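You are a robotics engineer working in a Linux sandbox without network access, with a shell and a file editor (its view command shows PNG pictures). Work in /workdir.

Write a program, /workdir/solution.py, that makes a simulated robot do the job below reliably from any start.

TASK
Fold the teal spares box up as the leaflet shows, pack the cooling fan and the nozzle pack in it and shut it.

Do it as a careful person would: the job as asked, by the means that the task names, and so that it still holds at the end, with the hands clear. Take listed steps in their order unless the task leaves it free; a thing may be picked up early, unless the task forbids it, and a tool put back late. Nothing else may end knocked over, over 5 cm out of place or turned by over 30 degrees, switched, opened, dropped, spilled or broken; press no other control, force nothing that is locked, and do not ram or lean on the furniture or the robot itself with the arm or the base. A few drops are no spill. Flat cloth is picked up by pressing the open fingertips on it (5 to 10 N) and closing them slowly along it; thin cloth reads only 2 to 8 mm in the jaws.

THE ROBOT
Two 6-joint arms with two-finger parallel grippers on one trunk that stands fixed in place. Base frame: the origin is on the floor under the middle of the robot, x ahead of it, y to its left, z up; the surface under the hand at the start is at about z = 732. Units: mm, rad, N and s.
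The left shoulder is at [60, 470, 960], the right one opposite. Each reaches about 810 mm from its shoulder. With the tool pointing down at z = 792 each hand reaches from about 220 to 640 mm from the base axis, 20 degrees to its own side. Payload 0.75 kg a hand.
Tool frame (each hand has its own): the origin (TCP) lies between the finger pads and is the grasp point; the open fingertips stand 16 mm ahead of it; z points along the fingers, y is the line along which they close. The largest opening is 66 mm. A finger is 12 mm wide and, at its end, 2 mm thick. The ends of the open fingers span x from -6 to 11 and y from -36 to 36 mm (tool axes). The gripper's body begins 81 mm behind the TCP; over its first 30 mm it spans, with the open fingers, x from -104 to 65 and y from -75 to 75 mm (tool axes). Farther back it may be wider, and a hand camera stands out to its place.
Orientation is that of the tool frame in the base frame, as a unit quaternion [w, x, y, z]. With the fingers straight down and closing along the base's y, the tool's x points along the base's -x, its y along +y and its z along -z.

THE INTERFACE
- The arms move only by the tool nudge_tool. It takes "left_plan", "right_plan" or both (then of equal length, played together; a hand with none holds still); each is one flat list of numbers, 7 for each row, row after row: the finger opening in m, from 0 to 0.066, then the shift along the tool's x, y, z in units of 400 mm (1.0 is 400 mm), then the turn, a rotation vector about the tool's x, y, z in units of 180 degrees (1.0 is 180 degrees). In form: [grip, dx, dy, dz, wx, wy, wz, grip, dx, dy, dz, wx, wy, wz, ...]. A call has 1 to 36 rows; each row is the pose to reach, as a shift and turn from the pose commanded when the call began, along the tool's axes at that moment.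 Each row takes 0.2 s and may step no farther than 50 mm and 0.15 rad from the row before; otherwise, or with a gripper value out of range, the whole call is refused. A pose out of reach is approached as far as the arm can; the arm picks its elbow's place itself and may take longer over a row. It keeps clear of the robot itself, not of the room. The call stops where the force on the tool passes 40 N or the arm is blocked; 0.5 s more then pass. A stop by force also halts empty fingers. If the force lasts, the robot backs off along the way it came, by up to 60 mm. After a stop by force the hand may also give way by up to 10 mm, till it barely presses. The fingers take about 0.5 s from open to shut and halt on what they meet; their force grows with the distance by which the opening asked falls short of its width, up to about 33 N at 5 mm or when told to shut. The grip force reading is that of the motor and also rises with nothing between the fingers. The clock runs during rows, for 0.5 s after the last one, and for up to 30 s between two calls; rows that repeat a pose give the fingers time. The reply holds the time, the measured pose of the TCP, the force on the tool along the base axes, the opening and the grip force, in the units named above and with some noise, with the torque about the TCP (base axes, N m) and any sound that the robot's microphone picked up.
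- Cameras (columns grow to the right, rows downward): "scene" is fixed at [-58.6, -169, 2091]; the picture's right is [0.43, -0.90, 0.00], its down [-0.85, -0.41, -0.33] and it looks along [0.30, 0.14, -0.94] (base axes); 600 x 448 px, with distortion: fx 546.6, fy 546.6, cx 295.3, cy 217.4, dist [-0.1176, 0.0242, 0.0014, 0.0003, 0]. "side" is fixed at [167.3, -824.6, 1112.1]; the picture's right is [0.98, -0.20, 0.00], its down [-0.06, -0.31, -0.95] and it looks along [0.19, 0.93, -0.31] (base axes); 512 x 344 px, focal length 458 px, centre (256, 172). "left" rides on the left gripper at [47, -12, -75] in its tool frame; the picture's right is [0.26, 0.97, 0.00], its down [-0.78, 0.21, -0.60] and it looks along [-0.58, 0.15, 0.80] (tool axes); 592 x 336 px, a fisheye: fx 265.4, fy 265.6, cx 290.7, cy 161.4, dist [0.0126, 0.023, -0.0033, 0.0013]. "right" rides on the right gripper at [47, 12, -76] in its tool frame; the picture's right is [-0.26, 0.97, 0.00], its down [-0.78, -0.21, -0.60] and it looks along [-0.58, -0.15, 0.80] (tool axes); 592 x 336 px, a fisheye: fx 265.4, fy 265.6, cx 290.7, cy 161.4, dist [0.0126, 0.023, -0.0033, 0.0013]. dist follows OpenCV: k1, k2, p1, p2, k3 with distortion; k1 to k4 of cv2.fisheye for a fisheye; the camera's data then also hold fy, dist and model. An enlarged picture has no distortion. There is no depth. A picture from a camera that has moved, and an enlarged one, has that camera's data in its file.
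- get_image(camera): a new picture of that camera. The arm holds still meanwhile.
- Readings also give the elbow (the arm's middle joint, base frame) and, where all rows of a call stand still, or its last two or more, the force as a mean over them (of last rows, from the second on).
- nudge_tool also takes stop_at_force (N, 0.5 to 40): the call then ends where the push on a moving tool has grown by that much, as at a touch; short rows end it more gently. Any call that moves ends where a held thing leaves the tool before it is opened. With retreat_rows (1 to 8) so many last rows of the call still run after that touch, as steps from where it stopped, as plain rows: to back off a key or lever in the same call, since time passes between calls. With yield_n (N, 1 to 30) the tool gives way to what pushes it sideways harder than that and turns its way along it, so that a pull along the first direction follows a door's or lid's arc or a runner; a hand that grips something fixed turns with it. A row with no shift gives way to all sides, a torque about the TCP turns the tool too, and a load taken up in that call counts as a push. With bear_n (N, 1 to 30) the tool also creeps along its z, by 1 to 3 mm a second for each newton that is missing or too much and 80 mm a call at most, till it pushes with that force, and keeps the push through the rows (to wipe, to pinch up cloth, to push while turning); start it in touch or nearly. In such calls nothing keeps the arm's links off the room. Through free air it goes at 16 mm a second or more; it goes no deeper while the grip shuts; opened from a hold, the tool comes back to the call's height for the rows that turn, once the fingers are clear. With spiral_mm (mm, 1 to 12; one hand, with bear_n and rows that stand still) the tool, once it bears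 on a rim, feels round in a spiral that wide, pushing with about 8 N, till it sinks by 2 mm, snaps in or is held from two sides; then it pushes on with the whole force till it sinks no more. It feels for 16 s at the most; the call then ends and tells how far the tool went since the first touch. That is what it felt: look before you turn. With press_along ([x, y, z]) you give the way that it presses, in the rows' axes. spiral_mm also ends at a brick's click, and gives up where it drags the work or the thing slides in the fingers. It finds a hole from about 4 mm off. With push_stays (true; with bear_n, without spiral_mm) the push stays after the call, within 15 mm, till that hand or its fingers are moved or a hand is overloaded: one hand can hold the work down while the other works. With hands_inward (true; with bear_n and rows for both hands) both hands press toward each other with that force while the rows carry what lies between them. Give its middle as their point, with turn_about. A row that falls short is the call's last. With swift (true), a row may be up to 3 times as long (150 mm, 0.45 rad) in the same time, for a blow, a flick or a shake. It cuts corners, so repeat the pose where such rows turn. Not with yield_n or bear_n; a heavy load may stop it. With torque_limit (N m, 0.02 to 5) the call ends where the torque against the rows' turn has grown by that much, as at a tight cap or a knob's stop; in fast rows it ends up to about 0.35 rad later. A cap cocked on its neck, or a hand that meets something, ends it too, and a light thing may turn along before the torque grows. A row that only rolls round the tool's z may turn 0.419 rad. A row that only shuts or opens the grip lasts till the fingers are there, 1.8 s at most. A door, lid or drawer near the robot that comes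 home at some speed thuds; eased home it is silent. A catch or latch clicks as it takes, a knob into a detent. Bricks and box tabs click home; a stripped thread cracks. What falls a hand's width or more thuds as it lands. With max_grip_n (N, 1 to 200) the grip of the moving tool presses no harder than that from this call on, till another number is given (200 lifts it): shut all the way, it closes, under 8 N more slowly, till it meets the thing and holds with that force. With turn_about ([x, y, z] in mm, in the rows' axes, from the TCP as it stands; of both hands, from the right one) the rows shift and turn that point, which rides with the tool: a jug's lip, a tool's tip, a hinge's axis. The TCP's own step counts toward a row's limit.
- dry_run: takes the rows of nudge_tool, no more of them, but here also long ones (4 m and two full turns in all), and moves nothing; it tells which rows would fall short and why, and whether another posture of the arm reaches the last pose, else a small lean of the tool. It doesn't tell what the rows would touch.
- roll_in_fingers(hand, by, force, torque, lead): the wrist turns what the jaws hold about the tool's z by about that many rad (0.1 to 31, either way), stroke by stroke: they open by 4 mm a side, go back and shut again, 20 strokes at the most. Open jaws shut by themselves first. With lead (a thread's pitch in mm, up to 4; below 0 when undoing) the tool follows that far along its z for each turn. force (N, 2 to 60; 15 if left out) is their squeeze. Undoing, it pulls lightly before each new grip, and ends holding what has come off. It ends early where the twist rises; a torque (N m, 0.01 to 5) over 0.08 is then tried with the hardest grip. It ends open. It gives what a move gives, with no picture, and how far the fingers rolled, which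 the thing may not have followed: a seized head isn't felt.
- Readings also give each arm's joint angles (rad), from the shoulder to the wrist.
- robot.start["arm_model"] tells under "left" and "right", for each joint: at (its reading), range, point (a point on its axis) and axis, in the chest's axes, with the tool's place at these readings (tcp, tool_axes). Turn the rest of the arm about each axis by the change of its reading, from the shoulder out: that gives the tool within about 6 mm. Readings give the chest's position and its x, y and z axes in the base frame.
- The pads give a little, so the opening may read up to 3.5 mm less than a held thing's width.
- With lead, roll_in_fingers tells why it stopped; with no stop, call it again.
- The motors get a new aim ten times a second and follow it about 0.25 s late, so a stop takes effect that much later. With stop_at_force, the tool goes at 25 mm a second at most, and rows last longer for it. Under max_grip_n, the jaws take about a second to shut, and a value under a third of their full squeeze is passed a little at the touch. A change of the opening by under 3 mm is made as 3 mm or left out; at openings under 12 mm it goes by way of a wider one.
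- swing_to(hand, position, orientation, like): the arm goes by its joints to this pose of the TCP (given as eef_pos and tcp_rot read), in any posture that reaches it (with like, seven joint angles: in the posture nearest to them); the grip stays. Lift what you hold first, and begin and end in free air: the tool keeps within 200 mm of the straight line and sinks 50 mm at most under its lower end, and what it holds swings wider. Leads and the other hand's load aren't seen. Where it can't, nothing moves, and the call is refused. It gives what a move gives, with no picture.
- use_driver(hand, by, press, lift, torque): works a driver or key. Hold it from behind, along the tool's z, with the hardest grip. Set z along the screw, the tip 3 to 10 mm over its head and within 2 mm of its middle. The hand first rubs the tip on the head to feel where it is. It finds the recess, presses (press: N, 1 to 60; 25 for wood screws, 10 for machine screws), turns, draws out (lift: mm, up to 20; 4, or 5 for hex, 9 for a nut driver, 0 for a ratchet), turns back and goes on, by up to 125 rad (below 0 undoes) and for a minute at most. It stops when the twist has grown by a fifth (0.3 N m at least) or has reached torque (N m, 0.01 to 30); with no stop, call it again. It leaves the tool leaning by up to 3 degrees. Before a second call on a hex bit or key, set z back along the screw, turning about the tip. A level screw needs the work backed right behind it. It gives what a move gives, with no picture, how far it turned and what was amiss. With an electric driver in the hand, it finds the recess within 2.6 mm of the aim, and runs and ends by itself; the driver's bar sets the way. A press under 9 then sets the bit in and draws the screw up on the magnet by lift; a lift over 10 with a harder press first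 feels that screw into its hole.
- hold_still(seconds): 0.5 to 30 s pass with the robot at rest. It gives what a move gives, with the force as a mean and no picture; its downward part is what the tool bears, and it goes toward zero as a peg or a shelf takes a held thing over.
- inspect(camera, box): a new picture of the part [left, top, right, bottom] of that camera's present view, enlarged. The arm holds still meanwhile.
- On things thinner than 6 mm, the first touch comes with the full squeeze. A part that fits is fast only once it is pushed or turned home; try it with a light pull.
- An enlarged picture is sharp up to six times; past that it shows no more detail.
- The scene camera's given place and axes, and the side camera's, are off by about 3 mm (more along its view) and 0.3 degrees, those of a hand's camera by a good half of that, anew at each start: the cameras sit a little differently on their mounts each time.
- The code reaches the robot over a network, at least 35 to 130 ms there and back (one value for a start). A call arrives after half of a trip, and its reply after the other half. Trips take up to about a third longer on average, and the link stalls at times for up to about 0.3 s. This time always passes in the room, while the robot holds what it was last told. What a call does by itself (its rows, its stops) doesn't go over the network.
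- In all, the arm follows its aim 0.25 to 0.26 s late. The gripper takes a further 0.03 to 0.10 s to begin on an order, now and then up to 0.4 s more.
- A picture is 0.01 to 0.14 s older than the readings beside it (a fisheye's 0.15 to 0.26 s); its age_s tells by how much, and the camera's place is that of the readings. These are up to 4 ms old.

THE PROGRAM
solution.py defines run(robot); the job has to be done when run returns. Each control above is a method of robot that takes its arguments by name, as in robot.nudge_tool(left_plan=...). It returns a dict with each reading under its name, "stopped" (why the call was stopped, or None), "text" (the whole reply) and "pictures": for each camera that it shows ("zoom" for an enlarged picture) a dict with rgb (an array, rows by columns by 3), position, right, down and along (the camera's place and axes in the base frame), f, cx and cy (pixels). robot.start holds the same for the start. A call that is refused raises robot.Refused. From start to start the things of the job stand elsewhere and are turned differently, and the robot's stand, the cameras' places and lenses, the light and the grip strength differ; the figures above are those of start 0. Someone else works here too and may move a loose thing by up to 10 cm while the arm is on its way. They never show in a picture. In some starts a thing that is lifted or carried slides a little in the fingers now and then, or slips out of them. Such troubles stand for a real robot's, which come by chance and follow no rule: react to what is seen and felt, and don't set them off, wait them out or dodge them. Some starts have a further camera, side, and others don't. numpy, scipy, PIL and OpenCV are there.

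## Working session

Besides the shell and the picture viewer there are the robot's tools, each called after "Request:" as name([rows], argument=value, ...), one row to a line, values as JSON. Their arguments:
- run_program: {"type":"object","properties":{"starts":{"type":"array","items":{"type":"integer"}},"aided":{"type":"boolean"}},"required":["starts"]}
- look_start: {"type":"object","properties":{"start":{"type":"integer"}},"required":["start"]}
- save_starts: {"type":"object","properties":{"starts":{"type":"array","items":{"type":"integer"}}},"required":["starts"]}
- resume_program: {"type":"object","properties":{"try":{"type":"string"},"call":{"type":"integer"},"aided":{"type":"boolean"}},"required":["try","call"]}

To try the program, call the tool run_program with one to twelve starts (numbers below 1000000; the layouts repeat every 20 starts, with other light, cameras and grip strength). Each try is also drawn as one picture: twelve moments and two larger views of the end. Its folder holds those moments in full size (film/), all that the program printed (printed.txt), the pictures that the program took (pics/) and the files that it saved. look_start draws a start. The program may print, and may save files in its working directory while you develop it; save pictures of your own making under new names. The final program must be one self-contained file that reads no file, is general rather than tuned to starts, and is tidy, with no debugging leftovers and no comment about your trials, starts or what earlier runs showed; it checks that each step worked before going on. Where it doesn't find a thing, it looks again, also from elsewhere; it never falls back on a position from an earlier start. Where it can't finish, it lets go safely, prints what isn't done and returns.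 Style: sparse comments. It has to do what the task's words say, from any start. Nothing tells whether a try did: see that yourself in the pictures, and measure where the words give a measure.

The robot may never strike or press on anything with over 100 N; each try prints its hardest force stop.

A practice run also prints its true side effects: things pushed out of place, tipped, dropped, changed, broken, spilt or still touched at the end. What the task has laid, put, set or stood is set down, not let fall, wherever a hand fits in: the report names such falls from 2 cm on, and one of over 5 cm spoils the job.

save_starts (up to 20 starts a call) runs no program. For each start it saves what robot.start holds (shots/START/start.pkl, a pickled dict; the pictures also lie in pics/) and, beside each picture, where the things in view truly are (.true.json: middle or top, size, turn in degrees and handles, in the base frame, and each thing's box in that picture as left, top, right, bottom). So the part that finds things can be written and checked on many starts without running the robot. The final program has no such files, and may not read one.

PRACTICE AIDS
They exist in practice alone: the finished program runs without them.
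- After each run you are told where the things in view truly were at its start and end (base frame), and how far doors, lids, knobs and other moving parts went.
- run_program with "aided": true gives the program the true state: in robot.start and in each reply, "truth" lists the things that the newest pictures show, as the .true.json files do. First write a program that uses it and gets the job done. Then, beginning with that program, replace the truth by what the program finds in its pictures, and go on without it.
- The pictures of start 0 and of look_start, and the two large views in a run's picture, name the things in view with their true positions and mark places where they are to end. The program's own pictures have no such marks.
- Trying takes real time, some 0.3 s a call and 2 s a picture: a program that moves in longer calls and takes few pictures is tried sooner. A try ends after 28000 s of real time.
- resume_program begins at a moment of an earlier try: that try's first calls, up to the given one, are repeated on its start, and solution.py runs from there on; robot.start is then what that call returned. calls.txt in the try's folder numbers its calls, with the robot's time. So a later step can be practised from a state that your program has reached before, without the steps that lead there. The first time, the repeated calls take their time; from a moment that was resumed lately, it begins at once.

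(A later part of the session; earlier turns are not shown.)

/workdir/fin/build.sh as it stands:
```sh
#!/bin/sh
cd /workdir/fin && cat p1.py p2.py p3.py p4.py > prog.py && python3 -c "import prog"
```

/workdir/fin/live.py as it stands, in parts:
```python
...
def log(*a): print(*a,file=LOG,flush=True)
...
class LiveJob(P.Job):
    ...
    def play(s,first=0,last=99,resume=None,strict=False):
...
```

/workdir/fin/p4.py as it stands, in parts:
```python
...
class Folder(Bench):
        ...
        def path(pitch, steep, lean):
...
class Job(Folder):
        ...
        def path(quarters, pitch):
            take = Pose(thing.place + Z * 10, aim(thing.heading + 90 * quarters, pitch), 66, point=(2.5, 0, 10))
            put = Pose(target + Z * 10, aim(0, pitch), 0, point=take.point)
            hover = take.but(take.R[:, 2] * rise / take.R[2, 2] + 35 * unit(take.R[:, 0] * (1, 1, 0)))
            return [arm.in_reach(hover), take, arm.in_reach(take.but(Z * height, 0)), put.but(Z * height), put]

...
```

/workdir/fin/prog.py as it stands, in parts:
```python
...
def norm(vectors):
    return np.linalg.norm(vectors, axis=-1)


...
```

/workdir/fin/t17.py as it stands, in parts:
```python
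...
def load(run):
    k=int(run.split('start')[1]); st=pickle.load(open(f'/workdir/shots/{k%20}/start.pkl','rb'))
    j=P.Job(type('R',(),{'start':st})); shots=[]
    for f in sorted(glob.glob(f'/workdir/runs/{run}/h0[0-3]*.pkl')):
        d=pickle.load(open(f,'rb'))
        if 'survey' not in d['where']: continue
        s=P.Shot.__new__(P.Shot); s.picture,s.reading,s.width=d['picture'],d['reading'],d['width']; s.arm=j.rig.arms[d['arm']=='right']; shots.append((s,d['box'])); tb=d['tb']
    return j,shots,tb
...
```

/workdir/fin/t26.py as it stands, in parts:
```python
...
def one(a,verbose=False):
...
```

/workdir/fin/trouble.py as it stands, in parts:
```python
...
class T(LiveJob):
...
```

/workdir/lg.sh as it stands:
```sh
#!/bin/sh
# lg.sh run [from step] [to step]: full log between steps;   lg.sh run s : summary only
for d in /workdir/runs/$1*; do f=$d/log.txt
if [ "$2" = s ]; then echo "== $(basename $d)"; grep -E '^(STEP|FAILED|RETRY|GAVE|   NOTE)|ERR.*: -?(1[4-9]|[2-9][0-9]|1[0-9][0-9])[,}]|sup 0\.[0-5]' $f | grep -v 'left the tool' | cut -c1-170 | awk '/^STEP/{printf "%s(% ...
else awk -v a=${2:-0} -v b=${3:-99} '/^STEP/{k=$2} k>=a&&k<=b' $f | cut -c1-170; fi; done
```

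```bash
cd /workdir/fin; python3 - <<'EOF'
from t26 import *
for a in [(1,620,320,0,0),(1,620,-330,35,1),(1,230,320,0,0),(1,230,-330,35,1),(1,425,-330,75,1),(1,295,-380,75,1),(1,425,-130,0,1),(1,555,-280,75,1),(1,295,-180,0,1),(1,555,-330,75,1),(1,555,320,35,0)]: print(a,end=' '); one(a,True)
EOF
grep -n "arm.in_reach(take.but(Z \* (rise\|self.approach(arm, path" prog.py
```

```text
(1, 620, 320, 0, 0) 52.638965498693295 [('pack:1483/carry:1424', 'leaf', '-23 f-1'), ('pack:1483/carry:1425', 'leaf', '-23 f-1'), ('pack:1483/carry:1429', 'leaf', '-12 f-1')]
(1, 620, -330, 35, 1) 30.614632797451947 [('pack:1483/carry:1424', 'leaf', '-39 f-1'), ('pack:1483/carry:1425', 'leaf', '-35 f-1'), ('pack:1483/carry:1429', 'leaf', '-11 f-1')]
(1, 230, 320, 0, 0) 55.97314176907821 [('pack:1483/carry:1424', 'plate', '-7 f-1'), ('pack:1483/carry:1425', 'plate', '-2 bar')]
(1, 230, -330, 35, 1) 37.14457173875428 [('pack:1483/carry:1424', 'plate', '-3 f1'), ('pack:1483/carry:1425', 'plate', '-1 bar')]
(1, 425, -330, 75, 1) 28.219382548381788 [('pack:1483/carry:1439', 'box', '1 r-1-near side')]
(1, 295, -380, 75, 1) 28.219382548381788 [('pack:1483/carry:1439', 'box', '1 r-1-near side')]
(1, 425, -130, 0, 1) 32.85169809506951 [('pack:1483/carry:1424', 'box', '-8 r-1-lid'), ('pack:1483/carry:1425', 'box', '-4 r-1-lid')]
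(1, 555, -280, 75, 1) 28.21938254838173 [('pack:1483/carry:1439', 'box', '1 r-1-near side')]
(1, 295, -180, 0, 1) 28.219382548381788 [('pack:1483/carry:1439', 'box', '1 r-1-near side')]
(1, 555, -330, 75, 1) 32.85169809506942 []
(1, 555, 320, 35, 0) 52.638965498693224 []
1417:        self.approach(arm, path(*choice)[0], hold=3)
1424:        self.go(arm, arm.in_reach(take.but(Z * (rise - 15))), take, speed=80, hold=2)
```

```bash
cd /workdir; cat > hr.sh <<'EOF'
#!/bin/sh
# hr.sh 'python dict: call-time clock -> (run, first step)' : harness that picks its state by the resumed arm pose
cat > /workdir/solution.py <<EOT
import sys; sys.path.insert(0,'/workdir/fin')
from trouble import *
def run(robot):
    cases=$1
    def off(c):
        d=pickle.load(open(f'/workdir/runs/{c[0]}/st{c[1]}.st','rb'))
        return sum(norm(a['read_p']-np.array(robot.start[a['name']+'_eef_pos'])) for a in d['arms'])
    c=min(cases,key=off); j=T(robot); j.mode=c[2] if len(c)>2 else ''; log('CASE',c,off(c))
    j.play(c[1],19,resume=c[0],strict=5)
EOT
/workdir/fin/build.sh
EOF
chmod +x hr.sh; ./hr.sh "[('072_start210',16),('072_start216',15),('072_start217',15),('072_start211',18),('072_start219',16)]"; cat solution.py
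```

```text
import sys; sys.path.insert(0,'/workdir/fin')
from trouble import *
def run(robot):
    cases=[('072_start210',16),('072_start216',15),('072_start217',15),('072_start211',18),('072_start219',16)]
    def off(c):
        d=pickle.load(open(f'/workdir/runs/{c[0]}/st{c[1]}.st','rb'))
        return sum(norm(a['read_p']-np.array(robot.start[a['name']+'_eef_pos'])) for a in d['arms'])
    c=min(cases,key=off); j=T(robot); j.mode=c[2] if len(c)>2 else ''; log('CASE',c,off(c))
    j.play(c[1],19,resume=c[0],strict=5)
```

Request:
resume_program(try="072_start210", call=359, aided=true)

```text
start 210: the program ran to its end; ended at 949 s after 99 calls; force stops 0; side effects: none; picture: runs/073_start210/film.png
truly, at the start (base frame, mm): teal spares box middle [396.0, 102.0, 733.0], turned -172.0 degrees; cooling fan middle [367.0, 375.0, 742.0], turned -71.0 degrees; teal spares box inside top [396.0, 101.0, 735.0], turned -172.0 degrees; nozzle pack middle [433.0, -303.0, 741.0], turned 179.0 degrees; teal spares box right lid wing middle [323.0, -105.0, 733.0], turned to 0.0 degrees (shut 90.0, open 0.0); teal spares box inner wall middle [374.0, 258.0, 733.0], turned to -0.0 degrees (shut 90.0, open 0.0); teal spares box wall top middle [378.0, 229.0, 733.0], turned to -0.0 degrees (shut 90.0, open 0.0); teal spares box right back ear middle [298.0, -10.0, 733.0], turned to 0.0 degrees (shut 90.0, open 0.0); teal spares box front wall middle [382.0, 200.0, 733.0], turned to -0.0 degrees (shut 90.0, open 0.0); teal spares box lid middle [424.0, -87.0, 733.0], turned to -0.0 degrees (shut 90.0, open 0.0); teal spares box back wall middle [410.0, 5.0, 733.0], turned to -0.0 degrees (shut 90.0, open 0.0); teal spares box left front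 ear middle [494.0, 215.0, 733.0], turned to -0.0 degrees (shut 90.0, open 0.0); teal spares box lid flap middle [436.0, -174.0, 733.0], turned to 0.0 degrees (shut 90.0, open 0.0); teal spares box right front ear middle [270.0, 183.0, 733.0], turned to -0.0 degrees (shut 90.0, open 0.0); teal spares box right side middle [284.0, 86.0, 733.0], turned to -0.0 degrees (shut 90.0, open 0.0); teal spares box left lid wing middle [525.0, -75.0, 733.0], turned to 0.0 degrees (shut 90.0, open 0.0)
truly, at the end (base frame, mm): teal spares box middle [408.0, 4.0, 733.0], turned -175.0 degrees; cooling fan middle [430.0, 14.0, 745.0], turned 3.0 degrees; teal spares box inside top [408.0, 2.0, 735.0], turned -175.0 degrees; nozzle pack middle [371.0, -13.0, 744.0], turned 93.0 degrees; teal spares box right front ear middle [345.0, 66.0, 760.0], turned to 89.6 degrees (shut 90.0, open 0.0); teal spares box right back ear middle [357.0, -69.0, 760.0], turned to 90.3 degrees (shut 90.0, open 0.0); teal spares box right side middle [322.0, -4.0, 760.0], turned to 89.6 degrees (shut 90.0, open 0.0); teal spares box right lid wing middle [328.0, -8.0, 764.0], turned to 94.0 degrees (shut 90.0, open 0.0); teal spares box wall top middle [402.0, 72.0, 787.0], turned to 87.3 degrees (shut 90.0, open 0.0); teal spares box front wall middle [401.0, 75.0, 760.0], turned to 89.5 degrees (shut 90.0, open 0.0); teal spares box inner wall middle [402.0, 68.0, 761.0], turned to 91.9 degrees (shut 90.0, open 0.0); teal spares box lid flap middle [402.0, 64.0, 760.0], turned to 85.7 degrees (shut 90.0, open 0.0); teal spares box back wall middle [415.0, -69.0, 760.0], turned to 87.8 degrees (shut 90.0, open 0.0); teal spares box lid middle [409.0, -3.0, 784.0], turned to 94.1 degrees (shut 90.0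, open 0.0)
truly, parts that move: teal spares box right lid wing turns from 90 (shut) to 0 (open) degrees: 0 at the start, -0.1 to 161 on the way, 94 at the end; teal spares box inner wall turns from 90 (shut) to 0 (open) degrees: -0 at the start, -0 to 116.6 on the way, 91.9 at the end; teal spares box wall top turns from 90 (shut) to 0 (open) degrees: -0 at the start, -0 to 89.6 on the way, 87.3 at the end; teal spares box right back ear turns from 90 (shut) to 0 (open) degrees: 0 at the start, -9.8 to 162.2 on the way, 90.3 at the end; teal spares box front wall turns from 90 (shut) to 0 (open) degrees: -0 at the start, -0.1 to 91.3 on the way, 89.5 at the end; teal spares box lid turns from 90 (shut) to 0 (open) degrees: -0 at the start, -0.8 to 94.1 on the way, 94.1 at the end; teal spares box back wall turns from 90 (shut) to 0 (open) degrees: -0 at the start, -0.9 to 90.6 on the way, 87.8 at the end; teal spares box left front ear turns from 90 (shut) to 0 (open) degrees: -0 at the start, -7.9 to 163.5 on the way, 89.6 at the end
Could not pack the nozzle pack: the nozzle pack is not in the grip.
Could not pack the nozzle pack: the lid hangs over the nozzle pack.
done up to 19 real 213
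```

Request:
resume_program(try="072_start216", call=345, aided=true)

```text
start 216: the program ran to its end; ended at 860 s after 68 calls; force stops 0; side effects: none; picture: runs/074_start216/film.png
truly, at the start (base frame, mm): teal spares box middle [455.0, 51.0, 733.0], turned -16.0 degrees; cooling fan middle [373.0, 399.0, 742.0], turned 90.0 degrees; teal spares box inside top [455.0, 53.0, 735.0], turned -16.0 degrees; nozzle pack middle [404.0, -306.0, 741.0], turned -56.0 degrees; teal spares box left back ear middle [374.0, 176.0, 733.0], turned to 0.0 degrees (shut 90.0, open 0.0); teal spares box left lid wing middle [411.0, 266.0, 733.0], turned to 0.0 degrees (shut 90.0, open 0.0); teal spares box left side middle [346.0, 83.0, 733.0], turned to -0.0 degrees (shut 90.0, open 0.0); teal spares box back wall middle [482.0, 145.0, 733.0], turned to -0.0 degrees (shut 90.0, open 0.0); teal spares box inner wall middle [410.0, -100.0, 733.0], turned to -0.0 degrees (shut 90.0, open 0.0); teal spares box wall top middle [418.0, -72.0, 733.0], turned to -0.0 degrees (shut 90.0, open 0.0); teal spares box lid middle [508.0, 235.0, 733.0], turned to 0.0 degrees (shut 90.0, open 0.0); teal spares box left front ear middle [319.0, -11.0, 733.0], turned to -0.0 degrees (shut 90.0, open 0.0); teal spares box front wall middle [427.0, -43.0, 733.0], turned to -0.0 degrees (shut 90.0, open 0.0); teal spares box lid flap middle [533.0, 319.0, 733.0], turned to 0.0 degrees (shut 90.0, open 0.0); teal spares box right back ear middle [590.0, 113.0, 733.0], turned to 0.0 degrees (shut 90.0, open 0.0); teal spares box right front ear middle [536.0, -74.0, 733.0], turned to -0.0 degrees (shut 90.0, open 0.0)
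truly, at the end (base frame, mm): teal spares box middle [410.0, -10.0, 733.0], turned -3.0 degrees; cooling fan middle [373.0, 8.0, 745.0], turned 90.0 degrees; teal spares box inside top [410.0, -8.0, 735.0], turned -3.0 degrees; nozzle pack middle [429.0, -18.0, 744.0], turned 0.0 degrees; teal spares box left front ear middle [350.0, -75.0, 760.0], turned to 89.6 degrees (shut 90.0, open 0.0); teal spares box left back ear middle [356.0, 60.0, 760.0], turned to 91.8 degrees (shut 90.0, open 0.0); teal spares box left side middle [324.0, -5.0, 760.0], turned to 89.3 degrees (shut 90.0, open 0.0); teal spares box left lid wing middle [330.0, -2.0, 766.0], turned to 93.6 degrees (shut 90.0, open 0.0); teal spares box wall top middle [407.0, -78.0, 787.0], turned to 85.3 degrees (shut 90.0, open 0.0); teal spares box front wall middle [407.0, -81.0, 760.0], turned to 89.5 degrees (shut 90.0, open 0.0); teal spares box inner wall middle [407.0, -74.0, 761.0], turned to 93.9 degrees (shut 90.0, open 0.0); teal spares box lid flap middle [407.0, -70.0, 764.0], turned to 87.5 degrees (shut 90.0, open 0.0); teal spares box back wall middle [414.0, 63.0, 760.0], turned to 87.9 degrees (shut 90.0, open 0.0); teal spares box lid middle [411.0, -3.0, 786.0], turned to 92.3 degrees (shut 90.0, open 0.0)
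truly, parts that move: teal spares box left back ear turns from 90 (shut) to 0 (open) degrees: 0 at the start, -12.4 to 161.6 on the way, 91.8 at the end; teal spares box left lid wing turns from 90 (shut) to 0 (open) degrees: 0 at the start, -0.5 to 157.9 on the way, 93.6 at the end; teal spares box left side turns from 90 (shut) to 0 (open) degrees: -0 at the start, -0 to 140.6 on the way, 89.3 at the end; teal spares box back wall turns from 90 (shut) to 0 (open) degrees: -0 at the start, -1.2 to 90.6 on the way, 87.9 at the end; teal spares box inner wall turns from 90 (shut) to 0 (open) degrees: -0 at the start, -0 to 117.4 on the way, 93.9 at the end; teal spares box wall top turns from 90 (shut) to 0 (open) degrees: -0 at the start, -0 to 87.3 on the way, 85.3 at the end; teal spares box lid turns from 90 (shut) to 0 (open) degrees: 0 at the start, -2.3 to 92.3 on the way, 92.3 at the end; teal spares box left front ear turns from 90 (shut) to 0 (open) degrees: -0 at the start, -12.4 to 161.1 on the way, 89.6 at the end
done up to 19 real 140
```

Request:
resume_program(try="072_start217", call=343, aided=true)

```text
start 217: the program ran to its end; ended at 852 s after 66 calls; force stops 0; side effects: none; picture: runs/075_start217/film.png
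truly, at the start (base frame, mm): teal spares box middle [466.0, 129.0, 733.0], turned 167.0 degrees; cooling fan middle [653.0, 336.0, 742.0], turned -109.0 degrees; teal spares box inside top [466.0, 127.0, 735.0], turned 167.0 degrees; nozzle pack middle [478.0, -232.0, 741.0], turned -21.0 degrees; teal spares box right lid wing middle [323.0, -38.0, 733.0], turned to 0.0 degrees (shut 90.0, open 0.0); teal spares box lid flap middle [403.0, -144.0, 733.0], turned to 0.0 degrees (shut 90.0, open 0.0); teal spares box lid middle [423.0, -58.0, 733.0], turned to -0.0 degrees (shut 90.0, open 0.0); teal spares box right back ear middle [334.0, 59.0, 733.0], turned to 0.0 degrees (shut 90.0, open 0.0); teal spares box back wall middle [444.0, 33.0, 733.0], turned to -0.0 degrees (shut 90.0, open 0.0); teal spares box right front ear middle [378.0, 249.0, 733.0], turned to -0.0 degrees (shut 90.0, open 0.0); teal spares box left lid wing middle [522.0, -84.0, 733.0], turned to 0.0 degrees (shut 90.0, open 0.0); teal spares box right side middle [356.0, 154.0, 733.0], turned to -0.0 degrees (shut 90.0, open 0.0); teal spares box front wall middle [488.0, 225.0, 733.0], turned to -0.0 degrees (shut 90.0, open 0.0); teal spares box wall top middle [495.0, 254.0, 733.0], turned to -0.0 degrees (shut 90.0, open 0.0); teal spares box inner wall middle [501.0, 282.0, 733.0], turned to -0.0 degrees (shut 90.0, open 0.0); teal spares box left back ear middle [554.0, 8.0, 733.0], turned to 0.0 degrees (shut 90.0, open 0.0)
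truly, at the end (base frame, mm): teal spares box middle [408.0, 11.0, 733.0], turned -175.0 degrees; cooling fan middle [430.0, 20.0, 745.0], turned -90.0 degrees; teal spares box inside top [408.0, 10.0, 735.0], turned -175.0 degrees; nozzle pack middle [371.0, -7.0, 744.0], turned 0.0 degrees; teal spares box right front ear middle [345.0, 75.0, 760.0], turned to 89.6 degrees (shut 90.0, open 0.0); teal spares box right back ear middle [357.0, -60.0, 760.0], turned to 92.2 degrees (shut 90.0, open 0.0); teal spares box right lid wing middle [327.0, 2.0, 772.0], turned to 91.1 degrees (shut 90.0, open 0.0); teal spares box right side middle [322.0, 4.0, 760.0], turned to 89.4 degrees (shut 90.0, open 0.0); teal spares box wall top middle [403.0, 80.0, 787.0], turned to 86.9 degrees (shut 90.0, open 0.0); teal spares box lid flap middle [403.0, 71.0, 775.0], turned to 91.0 degrees (shut 90.0, open 0.0); teal spares box front wall middle [402.0, 83.0, 760.0], turned to 89.5 degrees (shut 90.0, open 0.0); teal spares box inner wall middle [403.0, 76.0, 761.0], turned to 92.4 degrees (shut 90.0, open 0.0); teal spares box back wall middle [414.0, -61.0, 760.0], turned to 87.6 degrees (shut 90.0, open 0.0); teal spares box lid middle [409.0, 4.0, 792.0], turned to 87.9 degrees (shut 90.0, open 0.0)
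truly, parts that move: teal spares box right lid wing turns from 90 (shut) to 0 (open) degrees: 0 at the start, -0.1 to 154 on the way, 91.1 at the end; teal spares box lid flap turns from 90 (shut) to 0 (open) degrees: 0 at the start, -10.4 to 127.9 on the way, 91 at the end; teal spares box lid turns from 90 (shut) to 0 (open) degrees: -0 at the start, -1.9 to 87.9 on the way, 87.9 at the end; teal spares box right back ear turns from 90 (shut) to 0 (open) degrees: 0 at the start, -11.8 to 161.5 on the way, 92.2 at the end; teal spares box back wall turns from 90 (shut) to 0 (open) degrees: -0 at the start, -0.9 to 90.6 on the way, 87.6 at the end; teal spares box right front ear turns from 90 (shut) to 0 (open) degrees: -0 at the start, -11.8 to 162.9 on the way, 89.6 at the end; teal spares box left lid wing turns from 90 (shut) to 0 (open) degrees: 0 at the start, 0 to 158.6 on the way, 94 at the end; teal spares box right side turns from 90 (shut) to 0 (open) degrees: -0 at the start, -0 to 140.4 on the way, 89.4 at the end
done up to 19 real 200
```

Request:
resume_program(try="072_start211", call=390, aided=true)

```text
start 211: the program ran to its end; ended at 917 s after 46 calls; force stops 0; side effects: none; picture: runs/076_start211/film.png
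truly, at the start (base frame, mm): teal spares box middle [477.0, 160.0, 733.0], turned -175.0 degrees; cooling fan middle [462.0, 442.0, 742.0], turned 92.0 degrees; teal spares box inside top [478.0, 158.0, 735.0], turned -175.0 degrees; nozzle pack middle [366.0, -181.0, 741.0], turned 151.0 degrees; teal spares box right lid wing middle [391.0, -42.0, 733.0], turned to 0.0 degrees (shut 90.0, open 0.0); teal spares box right back ear middle [373.0, 54.0, 733.0], turned to 0.0 degrees (shut 90.0, open 0.0); teal spares box lid middle [493.0, -31.0, 733.0], turned to -0.0 degrees (shut 90.0, open 0.0); teal spares box back wall middle [485.0, 62.0, 733.0], turned to -0.0 degrees (shut 90.0, open 0.0); teal spares box right side middle [365.0, 151.0, 733.0], turned to -0.0 degrees (shut 90.0, open 0.0); teal spares box lid flap middle [500.0, -119.0, 733.0], turned to 0.0 degrees (shut 90.0, open 0.0); teal spares box inner wall middle [465.0, 317.0, 733.0], turned to -0.0 degrees (shut 90.0, open 0.0); teal spares box wall top middle [467.0, 288.0, 733.0], turned to -0.0 degrees (shut 90.0, open 0.0); teal spares box right front ear middle [357.0, 248.0, 733.0], turned to -0.0 degrees (shut 90.0, open 0.0); teal spares box front wall middle [470.0, 258.0, 733.0], turned to -0.0 degrees (shut 90.0, open 0.0); teal spares box left lid wing middle [595.0, -26.0, 733.0], turned to 0.0 degrees (shut 90.0, open 0.0); teal spares box left back ear middle [598.0, 72.0, 733.0], turned to 0.0 degrees (shut 90.0, open 0.0)
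truly, at the end (base frame, mm): teal spares box middle [400.0, 16.0, 733.0], turned -176.0 degrees; cooling fan middle [423.0, 25.0, 745.0], turned 91.0 degrees; teal spares box inside top [400.0, 14.0, 735.0], turned -176.0 degrees; nozzle pack middle [363.0, -3.0, 744.0], turned -179.0 degrees; teal spares box right front ear middle [339.0, 80.0, 760.0], turned to 89.6 degrees (shut 90.0, open 0.0); teal spares box right back ear middle [347.0, -55.0, 760.0], turned to 92.0 degrees (shut 90.0, open 0.0); teal spares box right side middle [314.0, 10.0, 760.0], turned to 89.3 degrees (shut 90.0, open 0.0); teal spares box right lid wing middle [319.0, 7.0, 766.0], turned to 91.8 degrees (shut 90.0, open 0.0); teal spares box wall top middle [396.0, 84.0, 787.0], turned to 86.4 degrees (shut 90.0, open 0.0); teal spares box front wall middle [396.0, 87.0, 760.0], turned to 89.5 degrees (shut 90.0, open 0.0); teal spares box inner wall middle [396.0, 80.0, 761.0], turned to 92.8 degrees (shut 90.0, open 0.0); teal spares box lid flap middle [397.0, 76.0, 764.0], turned to 87.5 degrees (shut 90.0, open 0.0); stepper driver middle [390.0, -405.0, 752.0], turned -90.0 degrees; teal spares box back wall middle [405.0, -57.0, 760.0], turned to 87.9 degrees (shut 90.0, open 0.0); teal spares box lid middle [401.0, 9.0, 786.0], turned to 92.2 degrees (shut 90.0, open 0.0); stepper driver middle [390.0, -460.0, 752.0], turned 0.0 degrees
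truly, parts that move: teal spares box right lid wing turns from 90 (shut) to 0 (open) degrees: 0 at the start, 0 to 156.7 on the way, 91.8 at the end; teal spares box right back ear turns from 90 (shut) to 0 (open) degrees: 0 at the start, -12.6 to 162.6 on the way, 92 at the end; teal spares box lid turns from 90 (shut) to 0 (open) degrees: -0 at the start, -1.1 to 92.2 on the way, 92.2 at the end; teal spares box back wall turns from 90 (shut) to 0 (open) degrees: -0 at the start, -1.2 to 90.7 on the way, 87.9 at the end; teal spares box right side turns from 90 (shut) to 0 (open) degrees: -0 at the start, -0 to 140.8 on the way, 89.3 at the end; teal spares box lid flap turns from 90 (shut) to 0 (open) degrees: 0 at the start, -10.2 to 121.5 on the way, 87.5 at the end; teal spares box inner wall turns from 90 (shut) to 0 (open) degrees: -0 at the start, -0 to 115.6 on the way, 92.8 at the end; teal spares box wall top turns from 90 (shut) to 0 (open) degrees: -0 at the start, -0 to 88.4 on the way, 86.4 at the end
Could not press the lid level: the lid is at 84 degrees.
done up to 19 real 192
```

```bash
cd /workdir; ls; ls fin; wc -l fin/*.py; ./lg.sh 075 18 19 | tail -60
```

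```text
fin
h.sh
hr.sh
lg.sh
mont.py
pics
runs
shots
solution.py
src
start0
tmp
v
__pycache__
build.sh
chk.py
dryrun.py
ed.py
live.py
p1.py
p2.py
p3.py
p4.py
prog.py
reachmap.py
t1.py
t10.py
t11.py
t12.py
t13.py
t14.py
t15.py
t16.py
t17.py
t18.py
t19.py
t2.py
t20.py
t21.py
t22.py
t23.py
t24.py
t25.py
t26.py
t3.py
t4.py
t6.py
t7.py
t8.py
t9.py
trouble.py
    33 fin/chk.py
    55 fin/dryrun.py
     6 fin/ed.py
    95 fin/live.py
   385 fin/p1.py
   323 fin/p2.py
   285 fin/p3.py
   581 fin/p4.py
  1574 fin/prog.py
    26 fin/reachmap.py
    23 fin/t1.py
    31 fin/t10.py
    17 fin/t11.py
    20 fin/t12.py
    11 fin/t13.py
    16 fin/t14.py
     9 fin/t15.py
    11 fin/t16.py
    28 fin/t17.py
    26 fin/t18.py
     5 fin/t19.py
    15 fin/t2.py
    12 fin/t20.py
    47 fin/t21.py
    48 fin/t22.py
    30 fin/t23.py
    20 fin/t24.py
    10 fin/t25.py
    31 fin/t26.py
    13 fin/t3.py
    20 fin/t4.py
    19 fin/t6.py
    16 fin/t7.py
     8 fin/t8.py
    23 fin/t9.py
    35 fin/trouble.py
  3907 total
STEP 18 shut the lid call 380 real 94
   381 press:927 [408.6   1.  184.4]   F* e[1,-2,-3] f[4,-2,0] w49
LOOK 382 press:928/confirm:918 [406.2   3.7 184.4] sup 0.89 moved 0.1 cpu 0.3 {} ERR [-2.4  2.7 -0. ] {'wt': 3}
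   383 press:929 [408.6   1.3 184.5] 1  F* e[1,-2,-1] f[-1,2,20] w49
LOOK 384 shut:1311/press:930 [406.3   4.2 184.5] sup 0.90 moved 0.8 cpu 0.3 {} ERR [-2.3  3.   0. ] {'wt': 3}
   385 shut:1334 [408.6   1.5 184.4] 1  F e[0,-3,0] f[-3,3,21] w49 B* e[1,1,-3] f[3,-1,1] w56
   386 shut:1336 [408.5   2.7 184.4] 1 bw=63 F e[1,-3,0] f[-1,1,21] w49 B* e[0,1,-1] f[0,1,-2] w56
   387 shut:1338 [408.5   2.9 184.3] 2 bw=88 lid=4 F e[1,-3,0] f[-1,1,21] w49 B* e[0,1,0] f[3,3,2] w56
   388 shut:1339 [408.6   3.6 184.4] 2 bw=91 lid=53 F e[1,-4,-1] f[1,0,22] w49 B* e[-1,4,-2] f[5,5,3] w58
   389 shut:1344 [408.7   5.5 184.9]  lid=50 F* e[0,-1,-1] f[0,0,-2] w49 B e[-1,2,0] f[3,4,2] w59
LOOK 390 cover:1501/shut:1346 [406.6   8.1 184.8] sup 0.87 moved 4.4 cpu 0.3 {} ERR [-2.2  2.7 -0.1] {'wt': 3, 'fw': 3}
   391 shut:1347 [408.8   5.9 184.8]   F* e[1,-2,-3] f[3,-4,0] w49 B e[-1,2,-1] f[2,3,2] w59
   392 shut:1349 [409.2  11.  184.7]  lid=72 flap=127 F* e[1,2,-1] f[-1,-3,0] w49 B* e[-1,1,0] f[3,8,5] w55
   393 shut:1352 [409.3  11.1 184.7]   F e[2,2,-2] f[-1,-4,0] w49 B* e[-1,1,2] f[4,6,7] w56
   394 shut:1355 [408.   11.2 184.8]  lid=77 flap=98 F* e[-1,0,0] f[-4,2,-3] w49 B e[1,-1,-1] f[1,3,4] w56
   395 shut:1357 [408.   11.3 184.7]  lid=86 flap=94 F e[-1,-1,0] f[-3,3,-3] w49 B* e[0,1,1] f[6,4,3] w56
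   397 clear:778 [408.2  11.4 184.8]   F* e[0,-2,-1] f[0,-1,-3] w49 B e[0,0,0] f[4,4,2] w56
   399 clear:778 [408.2  11.4 184.8]  bw=88 lid=88 flap=91 nbe=92 fbe=93 B* e[0,1,0] f[0,0,-2] w56
LOOK 402 carry_out:1538/take_stock:841 [407.2   1.9 184.6] sup 0.61 moved 6.6 cpu 2.8 {'bw': 83, 'lid': 95} ERR [-0.9 -9.5 -0.2] {'wt': 3, 'bw': -4, 'lid': 7, 'flap': -3,
STEP 19 press the lid level call 402 real 182
   403 press:927 [408.2  11.4 184.8]   F* e[1,-1,-1] f[3,-5,0] w24
LOOK 406 press:928/confirm:918 [405.8  18.6 184.7] sup 0.76 moved 16.9 cpu 0.4 {} ERR [-2.4  7.3 -0.1] {'wt': 3, 'bw': -4, 'lid': 7, 'flap': -3, 'fbe': -3, 'fw': 3}
FAILED the box was moved
   407 clear:778 [408.2  11.4 184.8]   F* e[1,-1,-2] f[0,-1,-3] w24
LOOK 409 carry_out:1538/take_stock:841 [406.1  14.  184.7] sup 0.85 moved 4.7 cpu 3.2 {'bw': 88, 'lid': 88} ERR [-2.1  2.6 -0.1] {'wt': 3, 'flap': -3, 'fbe': -3, 'fw': 3}
```

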